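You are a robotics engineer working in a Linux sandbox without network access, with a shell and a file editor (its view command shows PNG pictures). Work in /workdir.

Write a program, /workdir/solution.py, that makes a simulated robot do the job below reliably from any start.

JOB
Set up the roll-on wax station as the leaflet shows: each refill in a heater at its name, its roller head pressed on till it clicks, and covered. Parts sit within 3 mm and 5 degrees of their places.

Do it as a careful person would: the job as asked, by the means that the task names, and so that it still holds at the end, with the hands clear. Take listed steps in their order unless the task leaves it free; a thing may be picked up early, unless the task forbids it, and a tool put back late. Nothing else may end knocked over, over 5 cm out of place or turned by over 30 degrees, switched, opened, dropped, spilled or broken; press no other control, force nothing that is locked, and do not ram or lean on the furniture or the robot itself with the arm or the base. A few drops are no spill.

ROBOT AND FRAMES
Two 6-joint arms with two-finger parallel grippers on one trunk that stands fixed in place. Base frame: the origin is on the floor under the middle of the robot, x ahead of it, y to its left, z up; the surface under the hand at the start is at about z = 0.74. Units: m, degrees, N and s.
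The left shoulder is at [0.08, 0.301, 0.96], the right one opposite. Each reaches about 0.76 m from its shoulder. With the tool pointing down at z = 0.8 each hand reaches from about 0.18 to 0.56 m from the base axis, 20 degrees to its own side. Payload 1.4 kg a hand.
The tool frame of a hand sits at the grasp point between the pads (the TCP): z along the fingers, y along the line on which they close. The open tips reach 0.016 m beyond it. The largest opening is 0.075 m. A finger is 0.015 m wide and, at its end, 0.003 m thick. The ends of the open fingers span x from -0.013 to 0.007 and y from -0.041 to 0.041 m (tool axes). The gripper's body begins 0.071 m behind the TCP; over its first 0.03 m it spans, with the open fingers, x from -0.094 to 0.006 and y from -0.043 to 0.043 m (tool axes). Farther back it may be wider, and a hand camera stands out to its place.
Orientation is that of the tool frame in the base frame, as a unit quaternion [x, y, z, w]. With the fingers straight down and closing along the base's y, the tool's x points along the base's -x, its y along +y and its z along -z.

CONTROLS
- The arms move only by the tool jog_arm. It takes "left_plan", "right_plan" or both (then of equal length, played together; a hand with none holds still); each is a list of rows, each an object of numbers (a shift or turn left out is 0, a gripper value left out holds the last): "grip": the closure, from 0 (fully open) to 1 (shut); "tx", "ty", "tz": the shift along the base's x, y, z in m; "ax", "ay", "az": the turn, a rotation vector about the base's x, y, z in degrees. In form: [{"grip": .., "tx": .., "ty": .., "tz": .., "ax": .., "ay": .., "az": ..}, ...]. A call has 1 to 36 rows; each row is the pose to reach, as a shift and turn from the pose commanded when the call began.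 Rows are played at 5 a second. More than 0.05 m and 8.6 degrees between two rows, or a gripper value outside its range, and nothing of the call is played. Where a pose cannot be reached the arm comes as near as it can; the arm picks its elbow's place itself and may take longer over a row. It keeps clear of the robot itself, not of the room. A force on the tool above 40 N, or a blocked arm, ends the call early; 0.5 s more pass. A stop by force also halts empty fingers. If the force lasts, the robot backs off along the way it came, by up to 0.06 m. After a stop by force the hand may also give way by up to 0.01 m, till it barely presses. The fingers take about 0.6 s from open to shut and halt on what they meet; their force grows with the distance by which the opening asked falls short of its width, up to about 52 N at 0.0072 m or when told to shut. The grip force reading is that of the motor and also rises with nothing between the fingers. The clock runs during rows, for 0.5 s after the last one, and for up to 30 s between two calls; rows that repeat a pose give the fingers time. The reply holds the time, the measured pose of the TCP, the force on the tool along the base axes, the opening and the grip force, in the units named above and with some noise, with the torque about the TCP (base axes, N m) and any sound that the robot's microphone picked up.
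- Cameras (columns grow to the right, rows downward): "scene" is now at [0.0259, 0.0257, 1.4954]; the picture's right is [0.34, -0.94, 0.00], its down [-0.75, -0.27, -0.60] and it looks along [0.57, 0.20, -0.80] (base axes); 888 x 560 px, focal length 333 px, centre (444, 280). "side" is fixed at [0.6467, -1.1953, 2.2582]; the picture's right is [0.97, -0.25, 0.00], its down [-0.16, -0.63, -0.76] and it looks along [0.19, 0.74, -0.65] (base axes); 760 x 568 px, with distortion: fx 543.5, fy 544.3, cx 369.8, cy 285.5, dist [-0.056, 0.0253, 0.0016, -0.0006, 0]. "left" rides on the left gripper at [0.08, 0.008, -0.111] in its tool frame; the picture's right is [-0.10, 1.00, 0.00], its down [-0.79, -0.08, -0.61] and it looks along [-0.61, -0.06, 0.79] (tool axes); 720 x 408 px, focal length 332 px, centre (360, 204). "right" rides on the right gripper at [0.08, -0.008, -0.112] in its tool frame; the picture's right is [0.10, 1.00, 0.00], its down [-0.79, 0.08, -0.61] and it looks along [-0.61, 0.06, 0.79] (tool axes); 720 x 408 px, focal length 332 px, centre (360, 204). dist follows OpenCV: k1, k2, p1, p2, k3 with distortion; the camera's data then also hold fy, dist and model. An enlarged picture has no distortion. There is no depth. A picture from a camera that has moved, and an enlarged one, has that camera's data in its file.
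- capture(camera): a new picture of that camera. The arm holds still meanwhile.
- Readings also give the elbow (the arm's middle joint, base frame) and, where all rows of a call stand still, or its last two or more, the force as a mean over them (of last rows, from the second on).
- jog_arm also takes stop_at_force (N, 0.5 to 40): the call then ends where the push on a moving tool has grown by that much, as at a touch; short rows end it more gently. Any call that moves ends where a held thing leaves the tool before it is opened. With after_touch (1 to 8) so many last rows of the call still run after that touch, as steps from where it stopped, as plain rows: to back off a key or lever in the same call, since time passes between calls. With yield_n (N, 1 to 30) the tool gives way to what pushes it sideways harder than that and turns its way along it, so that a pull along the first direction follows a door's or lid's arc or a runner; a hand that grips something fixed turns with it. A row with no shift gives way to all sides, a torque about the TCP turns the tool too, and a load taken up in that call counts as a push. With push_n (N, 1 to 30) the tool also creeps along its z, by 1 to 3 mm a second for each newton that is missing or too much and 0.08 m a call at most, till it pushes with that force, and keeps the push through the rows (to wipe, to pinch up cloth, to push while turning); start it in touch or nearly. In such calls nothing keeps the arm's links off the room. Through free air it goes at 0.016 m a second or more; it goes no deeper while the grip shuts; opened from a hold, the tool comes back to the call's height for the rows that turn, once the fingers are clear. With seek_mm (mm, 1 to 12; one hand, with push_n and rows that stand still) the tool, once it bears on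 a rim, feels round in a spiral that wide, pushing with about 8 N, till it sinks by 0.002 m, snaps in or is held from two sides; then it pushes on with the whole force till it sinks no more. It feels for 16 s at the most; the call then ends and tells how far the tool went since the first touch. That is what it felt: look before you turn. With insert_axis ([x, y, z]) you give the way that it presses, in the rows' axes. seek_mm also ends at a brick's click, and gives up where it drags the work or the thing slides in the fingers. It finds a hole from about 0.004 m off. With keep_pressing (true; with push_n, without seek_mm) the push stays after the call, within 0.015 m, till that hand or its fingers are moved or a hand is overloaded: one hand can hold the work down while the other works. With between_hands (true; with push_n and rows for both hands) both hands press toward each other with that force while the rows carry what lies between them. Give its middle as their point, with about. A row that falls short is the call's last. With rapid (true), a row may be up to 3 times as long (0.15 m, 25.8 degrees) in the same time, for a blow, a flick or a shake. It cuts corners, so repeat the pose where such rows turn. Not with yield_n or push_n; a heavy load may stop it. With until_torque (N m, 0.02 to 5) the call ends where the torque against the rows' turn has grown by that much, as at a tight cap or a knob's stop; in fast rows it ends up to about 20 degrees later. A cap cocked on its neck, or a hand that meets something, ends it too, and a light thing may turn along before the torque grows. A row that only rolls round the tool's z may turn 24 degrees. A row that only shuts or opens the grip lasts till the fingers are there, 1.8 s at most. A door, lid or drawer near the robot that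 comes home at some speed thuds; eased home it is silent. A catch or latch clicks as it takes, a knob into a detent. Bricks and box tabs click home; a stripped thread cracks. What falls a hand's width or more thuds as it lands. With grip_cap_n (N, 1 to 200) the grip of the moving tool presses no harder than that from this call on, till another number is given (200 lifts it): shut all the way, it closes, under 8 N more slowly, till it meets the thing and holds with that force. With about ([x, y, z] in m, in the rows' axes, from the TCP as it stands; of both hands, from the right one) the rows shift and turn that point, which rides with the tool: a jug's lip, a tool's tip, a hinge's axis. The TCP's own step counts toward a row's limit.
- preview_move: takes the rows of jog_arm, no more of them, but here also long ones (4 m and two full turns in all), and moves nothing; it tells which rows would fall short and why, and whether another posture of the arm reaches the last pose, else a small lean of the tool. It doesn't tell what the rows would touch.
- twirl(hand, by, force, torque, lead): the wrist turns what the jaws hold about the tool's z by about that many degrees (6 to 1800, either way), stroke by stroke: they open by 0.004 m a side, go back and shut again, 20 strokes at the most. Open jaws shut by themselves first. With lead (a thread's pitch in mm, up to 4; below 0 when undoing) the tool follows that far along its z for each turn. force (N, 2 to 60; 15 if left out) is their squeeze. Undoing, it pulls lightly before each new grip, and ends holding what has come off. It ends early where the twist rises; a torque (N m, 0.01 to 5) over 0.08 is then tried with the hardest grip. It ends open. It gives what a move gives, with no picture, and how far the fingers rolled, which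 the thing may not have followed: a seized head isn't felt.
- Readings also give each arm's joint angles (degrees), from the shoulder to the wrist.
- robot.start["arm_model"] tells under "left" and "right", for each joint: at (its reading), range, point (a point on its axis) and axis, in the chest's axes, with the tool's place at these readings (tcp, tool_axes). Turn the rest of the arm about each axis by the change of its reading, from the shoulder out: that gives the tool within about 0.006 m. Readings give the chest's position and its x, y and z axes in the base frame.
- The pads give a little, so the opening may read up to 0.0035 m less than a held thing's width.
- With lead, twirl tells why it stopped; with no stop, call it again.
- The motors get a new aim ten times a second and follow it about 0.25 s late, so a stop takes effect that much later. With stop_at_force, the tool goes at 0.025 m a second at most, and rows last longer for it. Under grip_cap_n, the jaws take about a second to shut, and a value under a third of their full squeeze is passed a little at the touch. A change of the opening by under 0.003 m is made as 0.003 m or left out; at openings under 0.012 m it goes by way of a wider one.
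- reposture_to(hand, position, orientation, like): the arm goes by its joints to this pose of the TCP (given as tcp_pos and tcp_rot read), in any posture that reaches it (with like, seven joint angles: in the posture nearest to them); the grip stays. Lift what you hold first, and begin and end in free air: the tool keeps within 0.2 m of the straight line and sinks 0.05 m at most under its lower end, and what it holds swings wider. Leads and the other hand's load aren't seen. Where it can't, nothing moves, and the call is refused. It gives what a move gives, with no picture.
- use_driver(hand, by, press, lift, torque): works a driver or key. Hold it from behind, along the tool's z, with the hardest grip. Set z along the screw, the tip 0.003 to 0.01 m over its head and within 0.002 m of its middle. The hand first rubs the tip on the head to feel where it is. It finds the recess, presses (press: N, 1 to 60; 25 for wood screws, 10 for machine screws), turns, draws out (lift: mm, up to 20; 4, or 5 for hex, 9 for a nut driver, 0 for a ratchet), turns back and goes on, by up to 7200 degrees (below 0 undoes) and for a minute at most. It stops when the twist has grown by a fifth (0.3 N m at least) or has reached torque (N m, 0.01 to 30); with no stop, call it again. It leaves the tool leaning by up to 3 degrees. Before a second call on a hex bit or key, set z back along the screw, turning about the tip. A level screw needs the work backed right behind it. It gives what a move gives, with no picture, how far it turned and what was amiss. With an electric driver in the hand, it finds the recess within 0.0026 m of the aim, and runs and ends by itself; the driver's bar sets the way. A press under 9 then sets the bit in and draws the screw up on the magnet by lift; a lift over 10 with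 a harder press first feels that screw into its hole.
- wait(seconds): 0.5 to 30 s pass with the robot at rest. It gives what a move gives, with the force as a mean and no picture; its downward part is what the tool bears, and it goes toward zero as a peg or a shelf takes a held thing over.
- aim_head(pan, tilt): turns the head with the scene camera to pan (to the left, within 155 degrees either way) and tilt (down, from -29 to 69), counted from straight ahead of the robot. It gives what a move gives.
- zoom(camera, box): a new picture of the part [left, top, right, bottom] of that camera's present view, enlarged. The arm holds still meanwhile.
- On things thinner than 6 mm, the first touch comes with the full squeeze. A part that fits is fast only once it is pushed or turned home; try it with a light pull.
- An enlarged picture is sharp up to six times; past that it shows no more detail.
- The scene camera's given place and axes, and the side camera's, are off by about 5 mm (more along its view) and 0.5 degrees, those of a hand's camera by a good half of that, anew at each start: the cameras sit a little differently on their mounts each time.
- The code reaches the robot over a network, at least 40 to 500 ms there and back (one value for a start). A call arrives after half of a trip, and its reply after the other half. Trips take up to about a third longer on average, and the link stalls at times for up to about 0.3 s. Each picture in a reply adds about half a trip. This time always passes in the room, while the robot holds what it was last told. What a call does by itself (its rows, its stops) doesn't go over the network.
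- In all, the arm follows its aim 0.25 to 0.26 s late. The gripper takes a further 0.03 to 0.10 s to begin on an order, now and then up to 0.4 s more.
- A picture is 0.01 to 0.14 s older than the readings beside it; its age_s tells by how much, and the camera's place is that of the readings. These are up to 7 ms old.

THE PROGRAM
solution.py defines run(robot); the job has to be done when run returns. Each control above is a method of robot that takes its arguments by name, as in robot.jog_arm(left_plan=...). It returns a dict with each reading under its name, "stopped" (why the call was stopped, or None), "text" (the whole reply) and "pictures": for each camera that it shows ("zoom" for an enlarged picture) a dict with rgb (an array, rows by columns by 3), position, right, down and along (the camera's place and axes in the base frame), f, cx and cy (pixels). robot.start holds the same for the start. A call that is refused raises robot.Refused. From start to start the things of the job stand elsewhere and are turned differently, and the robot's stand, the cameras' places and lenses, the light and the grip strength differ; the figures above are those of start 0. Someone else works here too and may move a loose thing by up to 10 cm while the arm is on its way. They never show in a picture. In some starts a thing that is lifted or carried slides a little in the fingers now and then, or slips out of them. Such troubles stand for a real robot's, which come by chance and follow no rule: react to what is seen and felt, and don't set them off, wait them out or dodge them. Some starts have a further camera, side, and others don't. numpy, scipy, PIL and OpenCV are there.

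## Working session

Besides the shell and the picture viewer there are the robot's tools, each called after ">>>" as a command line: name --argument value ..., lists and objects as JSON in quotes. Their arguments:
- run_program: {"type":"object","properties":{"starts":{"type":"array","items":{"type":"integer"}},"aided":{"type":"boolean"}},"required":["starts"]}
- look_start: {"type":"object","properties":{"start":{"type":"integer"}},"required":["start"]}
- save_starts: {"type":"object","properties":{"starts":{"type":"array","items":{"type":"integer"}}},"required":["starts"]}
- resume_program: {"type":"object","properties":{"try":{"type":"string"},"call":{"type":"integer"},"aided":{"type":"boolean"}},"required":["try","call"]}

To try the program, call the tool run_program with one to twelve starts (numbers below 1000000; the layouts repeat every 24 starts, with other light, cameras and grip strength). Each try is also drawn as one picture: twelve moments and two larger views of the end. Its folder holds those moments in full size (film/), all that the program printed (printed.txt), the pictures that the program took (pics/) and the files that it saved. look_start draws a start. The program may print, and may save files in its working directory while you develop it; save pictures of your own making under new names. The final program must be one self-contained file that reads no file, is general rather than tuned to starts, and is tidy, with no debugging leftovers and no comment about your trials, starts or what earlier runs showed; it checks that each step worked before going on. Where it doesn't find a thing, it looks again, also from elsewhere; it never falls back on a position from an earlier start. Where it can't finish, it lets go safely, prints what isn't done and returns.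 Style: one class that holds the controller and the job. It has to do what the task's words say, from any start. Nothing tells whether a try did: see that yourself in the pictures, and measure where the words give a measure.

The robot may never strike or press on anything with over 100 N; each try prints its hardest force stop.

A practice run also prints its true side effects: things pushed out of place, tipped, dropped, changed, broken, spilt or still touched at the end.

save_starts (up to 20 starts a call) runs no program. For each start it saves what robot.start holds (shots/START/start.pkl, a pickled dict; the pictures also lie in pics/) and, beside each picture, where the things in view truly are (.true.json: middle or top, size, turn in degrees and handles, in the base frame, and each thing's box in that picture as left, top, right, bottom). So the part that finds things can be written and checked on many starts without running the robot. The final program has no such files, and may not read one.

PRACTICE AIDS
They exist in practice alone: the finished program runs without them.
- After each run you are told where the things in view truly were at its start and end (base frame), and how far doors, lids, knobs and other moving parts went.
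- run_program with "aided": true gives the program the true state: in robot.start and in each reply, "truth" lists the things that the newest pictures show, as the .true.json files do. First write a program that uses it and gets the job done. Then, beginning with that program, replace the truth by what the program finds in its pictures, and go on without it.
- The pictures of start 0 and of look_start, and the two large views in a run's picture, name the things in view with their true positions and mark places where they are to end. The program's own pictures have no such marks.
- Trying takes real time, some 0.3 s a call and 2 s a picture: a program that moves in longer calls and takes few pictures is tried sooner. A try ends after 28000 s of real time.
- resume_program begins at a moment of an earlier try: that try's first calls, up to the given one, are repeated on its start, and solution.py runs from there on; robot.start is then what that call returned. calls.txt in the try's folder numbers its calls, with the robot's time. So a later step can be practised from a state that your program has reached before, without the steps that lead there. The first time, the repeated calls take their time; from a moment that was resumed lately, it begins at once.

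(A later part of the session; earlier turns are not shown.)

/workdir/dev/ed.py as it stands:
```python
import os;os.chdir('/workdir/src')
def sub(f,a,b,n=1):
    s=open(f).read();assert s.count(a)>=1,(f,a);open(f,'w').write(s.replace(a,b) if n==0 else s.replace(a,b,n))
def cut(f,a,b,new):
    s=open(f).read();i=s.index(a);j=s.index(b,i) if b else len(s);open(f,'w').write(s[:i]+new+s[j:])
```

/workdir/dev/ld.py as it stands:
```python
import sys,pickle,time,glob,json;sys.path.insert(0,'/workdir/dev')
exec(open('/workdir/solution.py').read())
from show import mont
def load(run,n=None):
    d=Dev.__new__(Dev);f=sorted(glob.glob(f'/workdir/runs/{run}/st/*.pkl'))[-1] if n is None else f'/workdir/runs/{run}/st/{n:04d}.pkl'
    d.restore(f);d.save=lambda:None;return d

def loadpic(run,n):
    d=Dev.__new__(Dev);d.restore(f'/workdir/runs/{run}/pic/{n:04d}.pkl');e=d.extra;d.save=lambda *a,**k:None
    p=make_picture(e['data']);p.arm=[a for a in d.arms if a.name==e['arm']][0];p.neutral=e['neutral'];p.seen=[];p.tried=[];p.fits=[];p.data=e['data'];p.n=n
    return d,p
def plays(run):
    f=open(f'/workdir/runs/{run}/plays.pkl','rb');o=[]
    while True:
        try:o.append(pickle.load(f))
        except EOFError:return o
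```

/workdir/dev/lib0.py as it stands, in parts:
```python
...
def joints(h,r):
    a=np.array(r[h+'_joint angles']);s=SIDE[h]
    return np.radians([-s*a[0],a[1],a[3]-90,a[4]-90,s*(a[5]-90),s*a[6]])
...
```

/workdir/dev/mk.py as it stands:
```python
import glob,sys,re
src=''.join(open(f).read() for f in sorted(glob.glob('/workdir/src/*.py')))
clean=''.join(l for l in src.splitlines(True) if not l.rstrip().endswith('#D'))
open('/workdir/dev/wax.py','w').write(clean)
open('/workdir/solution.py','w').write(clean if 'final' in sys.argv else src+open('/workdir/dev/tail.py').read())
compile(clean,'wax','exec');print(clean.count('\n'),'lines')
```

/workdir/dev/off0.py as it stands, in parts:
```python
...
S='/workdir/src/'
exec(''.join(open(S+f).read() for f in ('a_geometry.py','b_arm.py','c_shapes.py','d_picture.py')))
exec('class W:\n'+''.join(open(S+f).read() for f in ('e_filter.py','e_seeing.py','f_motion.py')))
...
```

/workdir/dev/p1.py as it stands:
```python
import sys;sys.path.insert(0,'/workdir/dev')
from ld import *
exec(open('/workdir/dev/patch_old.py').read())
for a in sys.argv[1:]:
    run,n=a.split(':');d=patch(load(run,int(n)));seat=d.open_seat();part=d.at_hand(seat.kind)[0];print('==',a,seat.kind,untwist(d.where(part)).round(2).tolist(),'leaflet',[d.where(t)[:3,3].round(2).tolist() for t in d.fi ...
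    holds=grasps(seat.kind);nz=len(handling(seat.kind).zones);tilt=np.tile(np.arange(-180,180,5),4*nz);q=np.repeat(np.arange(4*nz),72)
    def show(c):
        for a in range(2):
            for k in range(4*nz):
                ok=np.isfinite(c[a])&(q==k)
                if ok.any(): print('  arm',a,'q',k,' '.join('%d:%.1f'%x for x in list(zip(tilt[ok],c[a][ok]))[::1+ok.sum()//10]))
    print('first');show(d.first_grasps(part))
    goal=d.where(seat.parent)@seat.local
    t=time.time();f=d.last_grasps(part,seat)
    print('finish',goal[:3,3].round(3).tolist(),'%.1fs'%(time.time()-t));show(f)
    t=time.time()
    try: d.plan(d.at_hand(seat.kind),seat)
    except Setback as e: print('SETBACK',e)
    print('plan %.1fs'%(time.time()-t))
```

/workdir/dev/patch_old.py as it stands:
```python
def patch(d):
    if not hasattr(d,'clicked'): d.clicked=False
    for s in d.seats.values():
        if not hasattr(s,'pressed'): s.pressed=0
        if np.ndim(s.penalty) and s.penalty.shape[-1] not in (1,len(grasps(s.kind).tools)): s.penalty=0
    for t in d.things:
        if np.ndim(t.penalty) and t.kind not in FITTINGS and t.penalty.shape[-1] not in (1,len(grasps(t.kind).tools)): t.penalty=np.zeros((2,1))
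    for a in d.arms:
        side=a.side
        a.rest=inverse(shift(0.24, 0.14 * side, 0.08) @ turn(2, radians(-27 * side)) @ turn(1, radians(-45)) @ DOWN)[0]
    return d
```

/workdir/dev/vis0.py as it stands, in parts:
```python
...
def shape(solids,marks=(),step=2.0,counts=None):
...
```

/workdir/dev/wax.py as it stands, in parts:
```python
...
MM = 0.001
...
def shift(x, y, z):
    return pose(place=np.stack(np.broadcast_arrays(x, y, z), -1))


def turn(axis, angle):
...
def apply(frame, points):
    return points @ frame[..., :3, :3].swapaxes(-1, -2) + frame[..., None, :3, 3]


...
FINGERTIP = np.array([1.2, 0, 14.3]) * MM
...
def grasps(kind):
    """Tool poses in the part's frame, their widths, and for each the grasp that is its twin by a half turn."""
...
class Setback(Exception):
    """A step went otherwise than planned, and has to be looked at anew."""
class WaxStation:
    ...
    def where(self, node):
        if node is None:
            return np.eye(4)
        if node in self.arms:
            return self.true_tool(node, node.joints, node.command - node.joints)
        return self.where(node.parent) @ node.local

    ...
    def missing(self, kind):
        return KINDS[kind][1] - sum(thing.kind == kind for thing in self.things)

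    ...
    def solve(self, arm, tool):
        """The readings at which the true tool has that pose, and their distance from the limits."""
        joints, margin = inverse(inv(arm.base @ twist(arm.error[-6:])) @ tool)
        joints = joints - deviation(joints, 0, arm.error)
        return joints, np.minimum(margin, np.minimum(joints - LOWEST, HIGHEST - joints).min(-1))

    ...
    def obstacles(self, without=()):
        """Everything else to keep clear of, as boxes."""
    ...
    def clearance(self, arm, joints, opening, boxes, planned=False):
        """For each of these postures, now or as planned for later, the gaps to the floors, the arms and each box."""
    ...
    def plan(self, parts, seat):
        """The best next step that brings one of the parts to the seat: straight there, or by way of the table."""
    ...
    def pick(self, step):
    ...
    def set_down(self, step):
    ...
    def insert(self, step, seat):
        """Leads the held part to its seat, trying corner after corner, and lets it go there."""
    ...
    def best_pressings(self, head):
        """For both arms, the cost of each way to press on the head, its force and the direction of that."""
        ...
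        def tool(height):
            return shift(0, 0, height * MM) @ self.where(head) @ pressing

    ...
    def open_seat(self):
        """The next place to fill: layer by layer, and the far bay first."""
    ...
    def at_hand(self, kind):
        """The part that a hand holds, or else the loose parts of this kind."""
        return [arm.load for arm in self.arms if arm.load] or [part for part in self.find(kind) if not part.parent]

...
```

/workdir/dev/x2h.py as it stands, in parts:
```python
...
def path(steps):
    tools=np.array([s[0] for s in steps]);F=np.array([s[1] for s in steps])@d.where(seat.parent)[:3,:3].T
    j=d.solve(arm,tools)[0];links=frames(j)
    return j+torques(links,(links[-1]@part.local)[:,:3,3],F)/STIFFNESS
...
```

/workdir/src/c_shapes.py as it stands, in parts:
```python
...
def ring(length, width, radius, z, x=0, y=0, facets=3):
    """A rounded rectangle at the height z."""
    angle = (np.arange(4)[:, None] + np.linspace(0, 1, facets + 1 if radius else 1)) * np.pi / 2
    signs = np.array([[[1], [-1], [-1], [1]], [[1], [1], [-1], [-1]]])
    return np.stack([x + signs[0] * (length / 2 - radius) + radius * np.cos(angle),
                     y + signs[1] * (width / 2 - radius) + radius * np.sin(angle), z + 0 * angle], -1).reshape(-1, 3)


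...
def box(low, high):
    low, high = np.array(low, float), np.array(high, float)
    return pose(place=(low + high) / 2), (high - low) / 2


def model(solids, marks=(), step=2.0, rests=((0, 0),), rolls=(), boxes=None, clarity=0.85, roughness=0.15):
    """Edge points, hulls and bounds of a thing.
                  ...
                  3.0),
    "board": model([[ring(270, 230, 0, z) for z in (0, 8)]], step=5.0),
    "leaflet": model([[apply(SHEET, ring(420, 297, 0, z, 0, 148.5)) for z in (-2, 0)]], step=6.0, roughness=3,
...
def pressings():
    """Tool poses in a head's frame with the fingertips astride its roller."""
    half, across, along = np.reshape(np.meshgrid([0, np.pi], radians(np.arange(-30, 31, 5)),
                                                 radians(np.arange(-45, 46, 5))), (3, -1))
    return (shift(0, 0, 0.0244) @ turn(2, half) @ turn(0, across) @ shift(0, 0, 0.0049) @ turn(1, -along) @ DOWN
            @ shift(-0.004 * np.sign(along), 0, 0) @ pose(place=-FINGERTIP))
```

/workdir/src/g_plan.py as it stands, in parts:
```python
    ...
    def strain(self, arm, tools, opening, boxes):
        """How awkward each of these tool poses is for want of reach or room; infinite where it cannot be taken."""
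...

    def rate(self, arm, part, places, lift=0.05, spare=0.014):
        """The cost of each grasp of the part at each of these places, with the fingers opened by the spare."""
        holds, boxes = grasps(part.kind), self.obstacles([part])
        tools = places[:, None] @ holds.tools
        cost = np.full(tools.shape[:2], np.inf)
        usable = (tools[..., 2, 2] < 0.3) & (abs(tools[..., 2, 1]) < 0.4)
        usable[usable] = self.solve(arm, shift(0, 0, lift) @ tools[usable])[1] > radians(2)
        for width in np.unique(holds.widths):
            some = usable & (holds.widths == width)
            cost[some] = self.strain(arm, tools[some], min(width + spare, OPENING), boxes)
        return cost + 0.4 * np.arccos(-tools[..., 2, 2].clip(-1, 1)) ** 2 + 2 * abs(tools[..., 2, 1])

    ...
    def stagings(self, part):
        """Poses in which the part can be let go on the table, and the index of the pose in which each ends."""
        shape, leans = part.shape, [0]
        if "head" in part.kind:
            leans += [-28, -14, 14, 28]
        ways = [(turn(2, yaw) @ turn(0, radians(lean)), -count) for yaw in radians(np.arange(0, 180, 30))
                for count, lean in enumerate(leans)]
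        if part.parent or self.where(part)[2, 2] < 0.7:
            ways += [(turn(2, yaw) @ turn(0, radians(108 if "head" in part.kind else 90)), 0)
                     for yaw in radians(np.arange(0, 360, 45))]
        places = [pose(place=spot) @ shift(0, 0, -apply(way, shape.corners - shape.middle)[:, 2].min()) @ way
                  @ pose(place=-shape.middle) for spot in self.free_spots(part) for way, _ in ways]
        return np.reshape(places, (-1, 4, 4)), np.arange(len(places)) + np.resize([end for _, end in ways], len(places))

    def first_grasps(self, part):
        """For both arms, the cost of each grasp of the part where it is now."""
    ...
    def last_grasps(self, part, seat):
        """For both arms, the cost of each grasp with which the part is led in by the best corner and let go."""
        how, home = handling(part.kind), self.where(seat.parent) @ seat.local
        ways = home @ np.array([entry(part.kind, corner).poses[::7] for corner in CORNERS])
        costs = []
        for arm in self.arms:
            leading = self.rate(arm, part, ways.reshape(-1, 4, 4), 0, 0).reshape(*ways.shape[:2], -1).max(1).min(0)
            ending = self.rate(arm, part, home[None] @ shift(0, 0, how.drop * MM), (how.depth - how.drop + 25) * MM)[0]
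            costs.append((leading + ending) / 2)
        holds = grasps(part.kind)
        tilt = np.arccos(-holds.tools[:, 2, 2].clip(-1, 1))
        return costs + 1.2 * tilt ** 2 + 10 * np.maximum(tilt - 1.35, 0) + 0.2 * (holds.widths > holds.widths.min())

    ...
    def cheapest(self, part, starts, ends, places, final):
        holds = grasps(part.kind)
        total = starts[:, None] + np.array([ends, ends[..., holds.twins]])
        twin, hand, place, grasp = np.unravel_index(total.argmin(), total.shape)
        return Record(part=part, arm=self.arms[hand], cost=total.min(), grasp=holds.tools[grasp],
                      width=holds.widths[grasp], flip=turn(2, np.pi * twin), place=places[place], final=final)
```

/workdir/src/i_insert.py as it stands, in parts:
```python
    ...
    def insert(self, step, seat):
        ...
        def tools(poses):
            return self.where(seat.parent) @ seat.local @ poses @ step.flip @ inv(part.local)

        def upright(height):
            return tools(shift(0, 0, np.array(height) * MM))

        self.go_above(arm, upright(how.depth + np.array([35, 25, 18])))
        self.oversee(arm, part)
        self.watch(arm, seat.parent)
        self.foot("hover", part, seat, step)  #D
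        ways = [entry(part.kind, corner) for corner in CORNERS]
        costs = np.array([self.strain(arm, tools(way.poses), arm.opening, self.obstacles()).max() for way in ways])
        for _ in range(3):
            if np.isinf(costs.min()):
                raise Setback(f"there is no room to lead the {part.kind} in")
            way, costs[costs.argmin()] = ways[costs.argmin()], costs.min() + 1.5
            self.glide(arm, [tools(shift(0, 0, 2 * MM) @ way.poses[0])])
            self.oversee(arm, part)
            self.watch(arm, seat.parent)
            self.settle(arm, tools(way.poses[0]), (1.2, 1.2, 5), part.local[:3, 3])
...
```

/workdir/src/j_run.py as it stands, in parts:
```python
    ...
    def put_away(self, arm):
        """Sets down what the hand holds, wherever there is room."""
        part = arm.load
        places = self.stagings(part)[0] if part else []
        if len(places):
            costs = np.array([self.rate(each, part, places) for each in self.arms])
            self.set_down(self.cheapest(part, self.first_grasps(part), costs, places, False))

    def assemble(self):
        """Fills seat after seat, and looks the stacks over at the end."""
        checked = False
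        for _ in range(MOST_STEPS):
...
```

```bash
cd /workdir && python3 - <<'EOF'
exec(open('/workdir/dev/ed.py').read())
sub('g_plan.py','''    def rate(self, arm, part, places, lift=0.05, spare=0.014):
        """The cost of each grasp of the part at each of these places, with the fingers opened by the spare."""
        holds, boxes = grasps(part.kind), self.obstacles([part])''','''    def rate(self, arm, part, places, lift=0.05, spare=0.014, touching=None):
        """The cost of each grasp of the part at each of these places, with the fingers opened by the spare."""
        holds, boxes = grasps(part.kind), self.obstacles([part, touching])''')
sub('g_plan.py','''            leading = self.rate(arm, part, ways.reshape(-1, 4, 4), 0, 0).reshape(*ways.shape[:2], -1).max(1).min(0)
            ending = self.rate(arm, part, home[None] @ shift(0, 0, how.drop * MM), (how.depth - how.drop + 25) * MM)[0]
            costs.append((leading + ending) / 2)''','''            leading = self.rate(arm, part, ways.reshape(-1, 4, 4), 0, 0, seat.parent).reshape(*ways.shape[:2], -1)
            ending = self.rate(arm, part, home[None] @ shift(0, 0, how.drop * MM), (how.depth - how.drop + 25) * MM)[0]
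            costs.append((leading.max(1).min(0) + ending) / 2)''')
sub('i_insert.py','''        costs = np.array([self.strain(arm, tools(way.poses), arm.opening, self.obstacles()).max() for way in ways])''',
'''        boxes = self.obstacles([seat.parent])
        costs = np.array([self.strain(arm, tools(way.poses), arm.opening, boxes).max() for way in ways])''')
EOF
python3 dev/mk.py; OMP_NUM_THREADS=1 python3 dev/p1.py 022_start3:437 022_start5:272 022_start0:367 022_start5:211 022_start1:238 022_start2:122
```

```text
1750 lines
== 022_start3:437 medium head [0.41, 0.08, 0.74, -0.0, 0.02, 0.53] leaflet [[0.7, 0.04, 0.75]]
first
  arm 0 q 0 -30:0.4 -20:0.3 -10:0.0 0:0.0 10:0.0 20:0.1 30:0.1 40:0.2 50:0.4
  arm 0 q 2 -40:0.2 -30:0.1 -20:0.1 -10:0.1 0:0.3
  arm 0 q 3 -5:0.4 5:0.0 15:0.1 25:0.1 35:0.2 45:0.3
  arm 1 q 0 10:0.2 15:0.0 20:0.0 25:0.1 30:0.1 35:0.1 40:0.2 45:0.2 50:0.3
  arm 1 q 1 10:0.2 15:0.5
  arm 1 q 3 -20:1.5 -15:0.3 -10:0.1 -5:0.0 0:0.0 5:0.1 10:0.2
finish [0.535, -0.039, 0.878] 0.3s
  arm 0 q 1 35:1.2 45:1.5 55:1.9 65:2.5 75:3.2 85:5.3 95:8.3
  arm 0 q 2 70:3.5 75:3.8
  arm 1 q 2 25:0.7 35:1.0 45:1.4 55:1.9 65:2.5 75:3.6
[437 748s] plan medium head [41.  8. 74.] up 1.0 right FINAL cost 0.8 w25 tilt pick 24 put 25
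plan 0.3s
== 022_start5:272 medium head [0.5, -0.3, 0.74, 0.04, 0.0, 1.6] leaflet [[0.78, -0.09, 0.74]]
first
finish [0.551, -0.087, 0.879] 0.2s
  arm 0 q 3 45:1.6 55:2.0 65:2.5 75:3.2 85:5.3 95:8.0
  arm 1 q 0 25:0.7 35:1.0 45:1.4 55:1.9 65:2.5 75:3.6
SETBACK no grasp brings the medium head to its place
plan 2.2s
== 022_start0:367 cover [0.36, 0.45, 0.75, 0.01, -0.01, 0.68] leaflet [[0.67, 0.13, 0.74]]
first
  arm 0 q 0 -20:5.0 0:4.8 10:3.9 20:3.3 30:2.5 40:1.7 50:1.9
  arm 0 q 1 -20:4.8 -10:0.6 0:0.3 10:0.2 20:0.3 30:1.3
  arm 0 q 3 -25:0.6 -15:0.1 -5:0.0 5:0.0 15:0.1 25:0.2 35:0.4 45:0.7 55:1.8
finish [0.575, 0.043, 0.889] 0.4s
  arm 0 q 2 40:1.3 45:4.6
  arm 1 q 3 60:2.4 65:2.7 70:3.0 75:3.4 80:4.2 85:5.5 90:6.8 95:8.1 100:9.8
[367 681s] plan cover [41. 36. 75.] up 1.0 left FINAL cost 1.6 w25 tilt pick 41 put 40
plan 0.5s
== 022_start5:211 wide head [0.54, -0.44, 0.76, 0.96, 1.97, 1.43] leaflet [[0.79, -0.09, 0.74]]
first
  arm 1 q 3 115:0.0 125:0.0 135:0.1 145:0.2 155:0.3
finish [0.62, -0.043, 0.879] 0.2s
  arm 0 q 1 55:2.1 65:2.5 75:3.2 85:5.3 95:7.9 105:11.8
  arm 1 q 2 40:1.3 45:1.4
[211 377s] plan wide head [ 54. -44.  76.] up -0.3 right stage [43.  3. 76.] cost 5.0 w49 tilt pick 12 put 12
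plan 2.1s
== 022_start1:238 narrow head [0.4, -0.4, 0.76, 1.95, -0.79, -0.2] leaflet [[0.7, -0.06, 0.75]]
first
  arm 1 q 1 -150:3.0 -140:0.4 -130:0.4 -120:0.4 -110:0.4 -100:0.4 -90:0.5 -80:0.6 -70:0.8
  arm 1 q 3 85:1.0 95:0.7 105:0.5 115:0.4 125:0.5 135:0.9
finish [0.625, -0.063, 0.88] 0.2s
  arm 0 q 3 95:9.1
  arm 1 q 0 45:1.7
[238 498s] plan narrow head [ 40. -40.  76.] up -0.5 right stage [ 42. -22.  76.] cost 6.0 w49 tilt pick 12 put -7
plan 3.0s
== 022_start2:122 sleeve [0.34, 0.4, 0.76, 1.39, -0.85, -0.87] leaflet [[0.71, 0.05, 0.74]]
first
  arm 0 q 3 -130:1.4 -125:1.6 -120:1.6 -115:0.7 -110:0.1 -105:0.3
  arm 0 q 4 -125:0.6 -120:0.5 -115:0.3 -110:0.1 -105:0.0 -100:0.0 -95:0.1 -90:0.7
  arm 0 q 5 -120:0.3 -110:0.1 -100:0.0 -90:0.0 -80:0.1
finish [0.401, -0.002, 0.754] 1.5s
  arm 0 q 0 -10:0.2 0:0.1 10:0.2 20:0.3 30:0.6 40:0.9 50:1.4
  arm 0 q 1 -10:2.3 0:0.3 10:0.2 20:0.3 30:0.6 40:0.9 50:1.4 60:2.2
  arm 0 q 6 -55:1.7 -45:1.2 -35:0.7 -25:0.4 -15:0.2 -5:0.2 5:0.2 15:0.3
  arm 0 q 7 -60:2.2 -50:1.4 -40:0.9 -30:0.6 -20:0.3 -10:0.2 0:0.1 10:0.2 20:0.3
  arm 0 q 9 5:0.4 15:0.5 25:0.7 35:1.0 45:1.4 55:1.8 65:2.4 75:3.1
  arm 0 q 10 0:2.0 10:2.0 20:2.1 30:2.4 40:2.6 50:2.4 60:2.4 70:2.8
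  arm 1 q 0 0:0.1 10:0.2 20:0.3 30:0.6 40:0.9 50:1.3 60:1.9 70:2.5
  arm 1 q 1 -5:0.5 5:0.2 15:0.2 25:0.4 35:0.7 45:1.1 55:1.6 65:2.2
  arm 1 q 3 -50:1.7 -35:1.0 -20:0.6 -5:0.4 10:0.4 25:0.7 40:1.2
  arm 1 q 4 -55:2.1 -40:1.4 -25:2.1 -10:1.7 5:1.7 20:1.8 35:2.1 50:2.6
  arm 1 q 9 -50:1.7 -35:1.0 -20:0.6 -5:0.4 10:0.4 25:0.7 40:1.2
  arm 1 q 10 -55:2.0 -40:1.6 -25:1.9 -10:1.7 5:1.7 20:1.9 35:2.4 50:3.0
[122 300s] plan sleeve [34. 40. 76.] up 0.0 left stage [41. 18. 76.] cost 3.0 w59 tilt pick -1 put 0
plan 3.7s
```

```bash
cd /workdir && cat > /tmp/t2.py <<'EOF'
import sys;sys.path.insert(0,'/workdir/dev')
from ld import *
exec(open('/workdir/dev/patch_old.py').read())
for a in sys.argv[1:]:
    run,n=a.split(':');d=patch(load(run,int(n)));seat=d.open_seat();part=d.at_hand(seat.kind)[0]
    H=grasps(seat.kind);home=d.where(part);boxes=d.obstacles([part])
    print([(t.kind,(d.where(t)[:3,3]*1000).round().tolist()) for t in d.things if t.parent is None])
    names=['floor','own','other']+['room']*2+['unseen']*(d.searching+d.missing('leaflet'))+[t.kind for t in d.things if t is not part and t.kind!='board' and t.parent not in d.arms]
    print(a,seat.kind,part.parent, d.searching,part.penalty.max())
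    for arm in d.arms:
      for g in range(0,288,2):
        o=''
        for nm,P in (('home',home[None]),):
            tools=P@H.tools[g];j,m=d.solve(arm,tools)
            if m.min()<0 or tools[0,2,2]>.3: break
            c=d.clearance(arm,j,H.widths[g]+(0.014 if nm=='home' else 0),boxes,True).min(0)
            o+=' %s m%.0f '%(nm,np.degrees(m.min()))+' '.join('%s:%.0f'%(names[i][:7],c[i]*1000) for i in np.argsort(c)[:2])
        if o: print(arm.name,g//72,g%72*5-180,o)
EOF
OMP_NUM_THREADS=1 python3 /tmp/t2.py 022_start5:272 | head -30
```

```text
[('dock', [549.0, -82.0, 740.0]), ('leaflet', [785.0, -86.0, 739.0]), ('board', [576.0, 232.0, 739.0]), ('cover', [448.0, 214.0, 747.0]), ('cover', [552.0, 304.0, 748.0]), ('cover', [483.0, 263.0, 748.0]), ('board', [551.0, -371.0, 737.0]), ('medium head', [503.0, -298.0, 738.0]), ('narrow head', [445.0, -339.0, 761.0])]
022_start5:272 medium head None False 0.0
right 0 -60  home m9 dock:-48 floor:-41
right 0 -50  home m17 sleeve:-34 aloe re:-29
right 0 -40  home m21 dock:-21 sleeve:-20
right 0 -30  home m24 dock:-12 floor:-3
right 0 -20  home m26 floor:-4 dock:7
right 0 -10  home m27 floor:-4 narrow :10
right 0 0  home m28 floor:-3 narrow :7
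right 0 10  home m27 floor:-4 narrow :5
right 0 20  home m23 floor:-4 narrow :4
right 0 30  home m18 floor:-4 narrow :3
right 0 40  home m12 floor:-3 narrow :4
right 0 50  home m4 floor:-10 narrow :-1
right 2 -50  home m11 floor:-28 narrow :-6
right 2 -40  home m17 floor:-9 narrow :-7
right 2 -30  home m21 floor:-3 narrow :-2
right 2 -20  home m24 floor:-3 narrow :-1
right 2 -10  home m26 floor:-4 narrow :1
right 2 0  home m27 floor:-3 narrow :4
right 2 10  home m28 floor:-3 narrow :7
right 2 20  home m28 floor:-4 sleeve:3
right 2 30  home m23 sleeve:-10 aloe re:-5
right 2 40  home m18 sleeve:-20 aloe re:-15
right 2 50  home m11 dock:-36 sleeve:-26
right 2 60  home m2 dock:-31 floor:-25
right 3 0  home m18 floor:-3 narrow :21
right 3 10  home m28 floor:-3 narrow :18
right 3 20  home m36 floor:-4 narrow :15
right 3 30  home m43 floor:-4 narrow :10
```

```bash
cd /workdir && python3 - <<'EOF'
exec(open('/workdir/dev/ed.py').read())
sub('c_shapes.py','''    "board": model([[ring(270, 230, 0, z) for z in (0, 8)]], step=5.0),''','''    "board": model([[ring(270, 230, 0, z) for z in (0, 8)]], step=5.0,
                   boxes=[box((-0.135, -0.115, -0.05), (0.135, 0.115, 0.008))]),''')
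EOF
python3 dev/mk.py; OMP_NUM_THREADS=1 python3 dev/p1.py 022_start5:272 | tail -3
cat > /tmp/t3.py <<'EOF'
import sys;sys.path.insert(0,'/workdir/dev')
from ld import *
exec(open('/workdir/dev/patch_old.py').read())
for a in sys.argv[1:]:
    run,n=a.split(':');d=patch(load(run,int(n)))
    for stack in d.stacks:
        heads=[p for p in stack if 'head' in p.kind]
        if not heads: continue
        h=heads[0];t=time.time();c,f,dirs=d.best_pressings(h);print(a,h.kind,d.where(h)[:3,3].round(3).tolist(),'%.1fs'%(time.time()-t))
        for k in range(2):
            for i in np.argsort(c[k])[:3]:
                if np.isfinite(c[k,i]):
                    P=pressings()[i];tool=d.where(h)@P
                    print('   arm',k,'cost %.1f F %.0f'%(c[k,i],f[k,i]),'z in head',P[:3,2].round(2).tolist(),'x in head',P[:3,0].round(2).tolist(),'tip',(apply(P,FINGERTIP[None])[0]*1000).round(1).tolist(), 'world z',tool[:3,2].round(2).tolist())
EOF
OMP_NUM_THREADS=1 python3 /tmp/t3.py 022_start0:367 022_start3:437 022_start5:272
```

```text
1751 lines
  arm 1 q 0 25:0.7 35:1.0 45:1.4 55:1.9 65:2.5 75:3.6
[272 489s] plan medium head [ 50. -30.  74.] up 1.0 right FINAL cost 1.3 w25 tilt pick 26 put 25
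plan 0.2s
022_start0:367 wide head [0.406, 0.065, 0.878] 0.1s
   arm 0 cost 0.1 F 28 z in head [0.17, -0.09, -0.98] x in head [-0.98, -0.02, -0.17] tip [3.9, 0.5, 30.0] world z [0.16, -0.11, -0.98]
   arm 0 cost 0.1 F 28 z in head [0.17, 0.0, -0.98] x in head [-0.98, 0.0, -0.17] tip [3.9, 0.0, 30.0] world z [0.17, -0.02, -0.98]
   arm 0 cost 0.1 F 28 z in head [0.09, -0.17, -0.98] x in head [-1.0, -0.02, -0.09] tip [4.0, 0.9, 29.6] world z [0.06, -0.18, -0.98]
   arm 1 cost 0.2 F 28 z in head [0.17, 0.25, -0.95] x in head [-0.98, 0.04, -0.17] tip [3.9, -1.4, 29.8] world z [0.21, 0.23, -0.95]
   arm 1 cost 0.2 F 28 z in head [0.26, 0.17, -0.95] x in head [-0.97, 0.04, -0.25] tip [3.9, -1.0, 30.2] world z [0.28, 0.13, -0.95]
   arm 1 cost 0.2 F 28 z in head [0.09, 0.26, -0.96] x in head [-1.0, 0.02, -0.08] tip [4.0, -1.4, 29.5] world z [0.12, 0.25, -0.96]
022_start0:367 medium head [0.49, 0.054, 0.878] 0.1s
   arm 0 cost 0.3 F 28 z in head [-0.34, 0.16, -0.93] x in head [0.94, 0.06, -0.34] tip [-3.8, -1.1, 30.6] world z [0.32, -0.21, -0.93]
   arm 0 cost 0.4 F 28 z in head [-0.34, 0.08, -0.94] x in head [0.94, 0.03, -0.34] tip [-3.8, -0.5, 30.6] world z [0.33, -0.13, -0.94]
   arm 0 cost 0.4 F 28 z in head [-0.34, 0.24, -0.91] x in head [0.94, 0.09, -0.33] tip [-3.8, -1.6, 30.5] world z [0.31, -0.29, -0.91]
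   arm 1 cost 0.5 F 28 z in head [-0.34, -0.32, -0.88] x in head [0.94, -0.12, -0.32] tip [-3.8, 2.1, 30.3] world z [0.38, 0.27, -0.88]
   arm 1 cost 0.5 F 28 z in head [-0.26, -0.41, -0.88] x in head [0.97, -0.11, -0.23] tip [-3.9, 2.5, 29.8] world z [0.31, 0.37, -0.88]
   arm 1 cost 0.5 F 28 z in head [-0.42, -0.23, -0.88] x in head [0.91, -0.11, -0.41] tip [-3.6, 1.7, 30.8] world z [0.45, 0.18, -0.88]
022_start0:367 narrow head [0.575, 0.044, 0.878] 0.2s
   arm 0 cost 0.9 F 28 z in head [-0.57, 0.21, -0.79] x in head [0.82, 0.15, -0.55] tip [-3.3, -1.9, 31.3] world z [0.54, -0.28, -0.79]
   arm 0 cost 1.0 F 28 z in head [-0.57, 0.28, -0.77] x in head [0.82, 0.2, -0.54] tip [-3.3, -2.5, 31.2] world z [0.53, -0.35, -0.77]
   arm 0 cost 1.0 F 28 z in head [-0.64, 0.07, -0.76] x in head [0.77, 0.06, -0.64] tip [-3.1, -0.7, 31.8] world z [0.63, -0.14, -0.76]
   arm 1 cost 1.2 F 28 z in head [-0.42, -0.45, -0.78] x in head [0.91, -0.21, -0.37] tip [-3.6, 3.3, 30.1] world z [0.48, 0.4, -0.78]
   arm 1 cost 1.5 F 27 z in head [-0.5, -0.37, -0.78] x in head [0.87, -0.21, -0.45] tip [-3.5, 2.9, 30.7] world z [0.54, 0.3, -0.78]
   arm 1 cost 1.9 F 26 z in head [-0.57, -0.28, -0.77] x in head [0.82, -0.2, -0.54] tip [-3.3, 2.5, 31.2] world z [0.61, 0.21, -0.77]
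022_start3:437 wide head [0.608, 0.004, 0.878] 0.1s
   arm 0 cost 1.6 F 28 z in head [0.42, -0.31, -0.85] x in head [0.91, 0.14, 0.4] tip [3.6, 2.3, 30.6] world z [0.49, -0.02, -0.87]
   arm 0 cost 1.7 F 28 z in head [0.5, -0.3, -0.81] x in head [0.87, 0.17, 0.47] tip [3.5, 2.4, 30.9] world z [0.56, 0.03, -0.83]
   arm 0 cost 2.1 F 27 z in head [0.57, -0.28, -0.77] x in head [0.82, 0.2, 0.54] tip [3.3, 2.5, 31.2] world z [0.61, 0.08, -0.79]
   arm 1 cost 3.6 F 24 z in head [0.71, 0.35, -0.61] x in head [-0.71, 0.35, -0.61] tip [2.8, -3.9, 31.1] world z [0.42, 0.69, -0.59]
   arm 1 cost 3.8 F 24 z in head [0.71, 0.3, -0.64] x in head [-0.71, 0.3, -0.64] tip [2.8, -3.3, 31.4] world z [0.45, 0.64, -0.63]
   arm 1 cost 3.9 F 23 z in head [0.71, 0.24, -0.66] x in head [-0.71, 0.24, -0.66] tip [2.8, -2.6, 31.7] world z [0.47, 0.59, -0.65]
022_start5:272 wide head [0.624, -0.043, 0.879] 0.0s
   arm 1 cost 2.3 F 28 z in head [0.71, 0.3, -0.64] x in head [-0.71, 0.3, -0.64] tip [2.8, -3.3, 31.4] world z [0.36, 0.74, -0.57]
   arm 1 cost 2.7 F 28 z in head [0.71, 0.35, -0.61] x in head [-0.71, 0.35, -0.61] tip [2.8, -3.9, 31.1] world z [0.33, 0.78, -0.54]
   arm 1 cost 2.8 F 26 z in head [0.71, 0.24, -0.66] x in head [-0.71, 0.24, -0.66] tip [2.8, -2.6, 31.7] world z [0.4, 0.69, -0.6]
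```

```bash
cd /workdir && cat > /tmp/t4.py <<'EOF'
import sys;sys.path.insert(0,'/workdir/dev')
from ld import *
exec(open('/workdir/dev/patch_old.py').read())
class Done(Exception): pass
for a in sys.argv[1:]:
    run,n=a.split(':');d=patch(load(run,int(n)));seat=d.open_seat()
    step=d.plan(d.at_hand(seat.kind),seat)
    def follow(arm,path,start=None,**o):
        print('   follow',arm.name,len(path),sys._getframe(1).f_code.co_name,'min gap',(d.clearance(arm,np.array(path),arm.opening,d.obstacles()).min()*1000).round(1))
        arm.joints=np.array(path[-1]);arm.command=arm.joints.copy()
    d.follow=follow
    def stop(*a,**k): raise Done()
    d.oversee=d.watch=stop
    try:
        (d.insert(step,seat) if step.final else d.set_down(step)) if step.arm.load else d.pick(step)
    except Done: print(a,'ok')
    except Setback as e: print(a,e)
EOF
OMP_NUM_THREADS=1 python3 /tmp/t4.py 022_start0:378 022_start0:388 022_start0:406 022_start0:417 022_start0:482 022_start3:246 022_start1:251 022_start2:135
```

```text
[378 703s] plan cover [42. 36. 85.] up 0.9 left stage [55. 20. 74.] cost 4.0 w25 tilt pick 39 put 20
   follow right 12 travel min gap 80.4
   follow left 18 go_above min gap 42.3
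022_start0:378 ok
[388 721s] plan cover [56. 20. 74.] up 1.0 left FINAL cost 2.5 w25 tilt pick 44 put 40
   follow right 12 travel min gap 80.4
   follow left 8 go_above min gap 48.7
022_start0:388 ok
[406 755s] plan cover [58.  4. 95.] up 1.0 left stage [42. 30. 75.] cost 5.9 w25 tilt pick 43 put 35
   follow right 12 travel min gap 80.4
   follow left 15 go_above min gap 28.1
022_start0:406 ok
[417 777s] plan cover [36. 51. 75.] up 1.0 left FINAL cost 3.5 w25 tilt pick 41 put 40
   follow right 13 travel min gap 76.3
   follow left 9 go_above min gap 20.2
022_start0:417 okTraceback (most recent call last):
  File "/tmp/t4.py", line 7, in <module>
    step=d.plan(d.at_hand(seat.kind),seat)
  File "<string>", line 1840, in plan
  File "<string>", line 1406, in plan
ld.Setback: no grasp brings the cover to its place
```

```bash
cd /workdir && grep -v "      pic" runs/022_start0/log.txt | grep -v "adopt?" | tail -42 | cut -c1-220; OMP_NUM_THREADS=1 python3 /tmp/t4.py 022_start3:246 022_start1:251 022_start2:135;  OMP_NUM_THREADS=1 python3 dev/p1.py 022_start0:482
```

```text
[359 667s]    press 14 [-0.38, -0.59, 16.11] [ 1.9  2.1 -1.4] [ 0.5 -0.2  0.4] lag [-0.2  5.9  2.4  3.8  2.7 -0.4] T[0.402, 0.058, 0.893] y-8 t1
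[360 671s]    rocked [ 2.7  1.4 -1.7] [ 0.6 -0.6  0.1] lag [-0.3  6.4  2.9  3.7  3.   0.1] T[0.402, 0.058, 0.893] y-8 t0
[362 673s]    eased [-0.6  1.   0.9] [-0.  -0.1 -0.2] lag [-0.  -0.6 -0.5 -0.5 -0.4  0.1] T[0.402, 0.058, 0.893] y-8 t0
[367 681s]    after True [-0.6  0.9  1.6] [-0.2 -0.1  0. ] lag [-0.1 -0.3 -0.4 -0.   0.4  0.1] T[0.402, 0.058, 0.893] y-8 t0
[367 681s] plan cover [41. 36. 75.] up 1.0 left FINAL cost 2.7 w25 tilt pick 41 put 40
[375 699s] grasp [-0.3 -0.3 -0.8] [-0.4  0.3 -0.3] 24.6
[377 701s] TROUBLE the left arm finds no free way
[377 701s] SETBACK the left arm finds no free way
[378 703s] plan cover [42. 36. 85.] up 0.9 left stage [55. 20. 74.] cost 6.4 w25 tilt pick 39 put 20
[388 721s] plan cover [36. 45. 75.] up 1.0 left FINAL cost 3.8 w25 tilt pick 40 put 40
[395 735s] grasp [ 1.1  1.  -1.2] [-0.2  0.5  0.2] 24.6
[399 742s]    hover [ 0.2 -0.9 42.7] [ 0.6 -0.5  0.2] lag [-0.4 -1.1 -0.1  0.   1.2  0.4] T[0.573, 0.036, 0.942] y-8 t1
[403 747s]    ready [5 7] [ 2.6  3.4 23.7] [-6.3  4.8 -0.4] lag [-0.3  1.1 -1.6  1.3  1.3  0.4] T[0.569, 0.03, 0.921] y-9 t7
[405 753s]    straight [-1.1 -0.9 17.6] [ 2.4  8.  -1. ] lag [-0.8 -0.3  1.2  2.1  0.3  0.6] T[0.581, 0.036, 0.906] y-9 t15
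[405 753s] TROUBLE the left arm does not reach
[405 753s] SETBACK the left arm does not reach
[406 755s] plan cover [58.  4. 95.] up 1.0 left stage [ 42. -11.  75.] cost 7.9 w25 tilt pick 43 put 35
[417 777s] plan cover [ 42. -11.  75.] up 1.0 left FINAL cost 4.6 w25 tilt pick 40 put 40
[425 797s] grasp [ 1.1  1.6 -2.6] [-0.4  0.1  0.1] 24.9
[429 803s]    hover [-6.9  1.8 36.1] [ 1.  -1.9 -0. ] lag [-0.1 -0.1  0.3  0.4  1.3  0.6] T[0.579, 0.033, 0.936] y-9 t2
[435 810s]    ready [5 7] [ 3.3  0.4 20.3] [-7.   4.5 -0.1] lag [-0.3 -1.7  0.2 -0.3  1.5 -0.3] T[0.568, 0.034, 0.92] y-10 t9
[437 816s]    straight [-13.8  -2.   20.7] [ 4.3 16.5  0.3] lag [-0.8 -0.6  2.   2.8  0.4  0.6] T[0.584, 0.034, 0.911] y-9 t9
[437 816s] TROUBLE the left arm does not reach
[437 816s] SETBACK the left arm does not reach
[438 818s] plan cover [59.  4. 95.] up 1.0 left stage [ 42. -11.  75.] cost 7.9 w25 tilt pick 45 put 30
[449 840s] plan cover [36. 51. 75.] up 1.0 left FINAL cost 5.6 w25 tilt pick 46 put 43
[458 857s] grasp [ 0.8  1.8 -3.8] [-0.5  0.4  0.3] 24.9
[462 864s]    hover [ 1.4  3.  39.4] [-1.3 -1.1 -1.3] lag [-0.4  0.8 -1.4  1.1  1.1  0.3] T[0.572, 0.033, 0.939] y170 t3
[464 866s]    ready [5 7] [ 1.6  1.6 21. ] [-7.   3.5 -0.1] lag [-0.5 -1.9  1.1 -1.   1.  -0.4] T[0.571, 0.033, 0.92] y171 t8
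[466 873s]    straight [-11.8  -1.   14.7] [ 1.4  8.  -0.6] lag [-0.9 -0.8  1.4  3.1  0.5  0.6] T[0.58, 0.036, 0.906] y171 t16
[469 876s]    ready [ 5 -7] [ 2.9 -2.7 21.9] [ 7.8 -1.9 -1. ] lag [ 0.1 -1.7  0.6  0.3 -0.1  0.5] T[0.57, 0.039, 0.914] y169 t20
[471 883s]    straight [-7.1  0.6 12.3] [ 0.8  2.  -0.6] lag [ 0.1  0.1  1.3  2.8 -0.   0.1] T[0.58, 0.033, 0.907] y172 t16
[478 890s]    ready [-5 -7] [-2.9 -0.5 19.6] [ 7.5 -5.4 -0.8] lag [ 0.1  0.4 -0.9  0.   0.6 -0.1] T[0.577, 0.037, 0.917] y171 t17
[480 896s]    straight [ 2.6  9.9 13.9] [ 0.5 -8.4 -1.4] lag [ 0.7  2.6  1.4 -0.4  0.8 -0.9] T[0.57, 0.027, 0.913] y172 t10
[481 898s] TROUBLE the cover does not go in
[481 898s] SETBACK the cover does not go in
[482 900s] SETBACK no grasp brings the cover to its place
[483 902s] SETBACK no grasp brings the cover to its place
[484 905s] SETBACK no grasp brings the cover to its place
[485 907s] SETBACK no grasp brings the cover to its place
[490 917s] STOP stopped in row 3 (left hand): the force on the tool passed its limit at 55 N (the readings are from after the 
[491 921s] end [3, 3, 3] cpu 120.1
[246 426s] plan honey refill [61.  1. 86.] up 1.0 left stage [41.  8. 74.] cost 5.2 w49 tilt pick 50 put 50
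   follow right 12 travel min gap 72.7
   follow left 13 go_above min gap 18.4
022_start3:246 ok
[251 534s] plan narrow head [63. -6. 97.] up 1.0 right stage [ 42. -22.  76.] cost 5.7 w49 tilt pick 88 put -18
   follow left 12 travel min gap 73.8
   follow right 29 go_above min gap 44.3
022_start1:251 ok
[135 321s] plan sleeve [34. 41. 76.] up 0.0 left stage [37. 14. 74.] cost 1.9 w59 tilt pick 49 put -40
   follow right 12 travel min gap 71.5
   follow left 41 go_above min gap -33.6
022_start2:135 ok
== 022_start0:482 cover [0.58, 0.04, 0.97, -0.03, -0.02, -0.16] leaflet [[0.67, 0.13, 0.74]]
first
  arm 0 q 0 60:0.0
finish [0.575, 0.044, 0.89] 0.4s
  arm 0 q 2 40:1.4 45:5.8
  arm 1 q 3 55:2.3 65:2.7 75:3.4 85:5.5 95:8.1
SETBACK no grasp brings the cover to its place
plan 1.2s
```

```bash
cd /workdir && python3 - <<'EOF'
exec(open('/workdir/dev/ed.py').read())
sub('g_plan.py','''        shape, leans = part.shape, [0]
        if "head" in part.kind:
            leans += [-28, -14, 14, 28]
        ways = [(turn(2, yaw) @ turn(0, radians(lean)), -count) for yaw in radians(np.arange(0, 180, 30))
                for count, lean in enumerate(leans)]''','''        shape, leans = part.shape, [np.eye(4)]
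        if shape.half[2] < shape.half[0]:
            leans += [turn(axis, radians(lean)) for axis in range(1 + bool(part.parent)) for lean in (-28, -14, 14, 28)]
        ways = [(turn(2, yaw) @ lean, -count) for yaw in radians(np.arange(0, 180, 30))
                for count, lean in enumerate(leans)]''')
sub('j_run.py','''        part = arm.load
        places = self.stagings(part)[0] if part else []
        if len(places):
            costs = np.array([self.rate(each, part, places) for each in self.arms])
            self.set_down(self.cheapest(part, self.first_grasps(part), costs, places, False))
''','''        part = arm.load
        if part:
            places = self.stagings(part)[0]
            costs = np.array([self.rate(each, part, places) for each in self.arms])
            step = len(places) and self.cheapest(part, self.first_grasps(part), costs, places, False)
            if not step or np.isinf(step.cost):
                raise Setback(f"there is no room to set the {part.kind} down")
            self.set_down(step)
''')
EOF
python3 dev/mk.py; OMP_NUM_THREADS=1 python3 dev/p1.py 022_start0:482 | tail -2; df -h /workdir | tail -1; du -sh runs
```

```text
1754 lines
[482 900s] plan cover [58.  4. 97.] up 1.0 left stage [42. 30. 76.] cost 6.6 w25 tilt pick 61 put 32
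plan 4.1s
/dev/vda        252G  4.2G   77G   6% /
2.3G	runs
```

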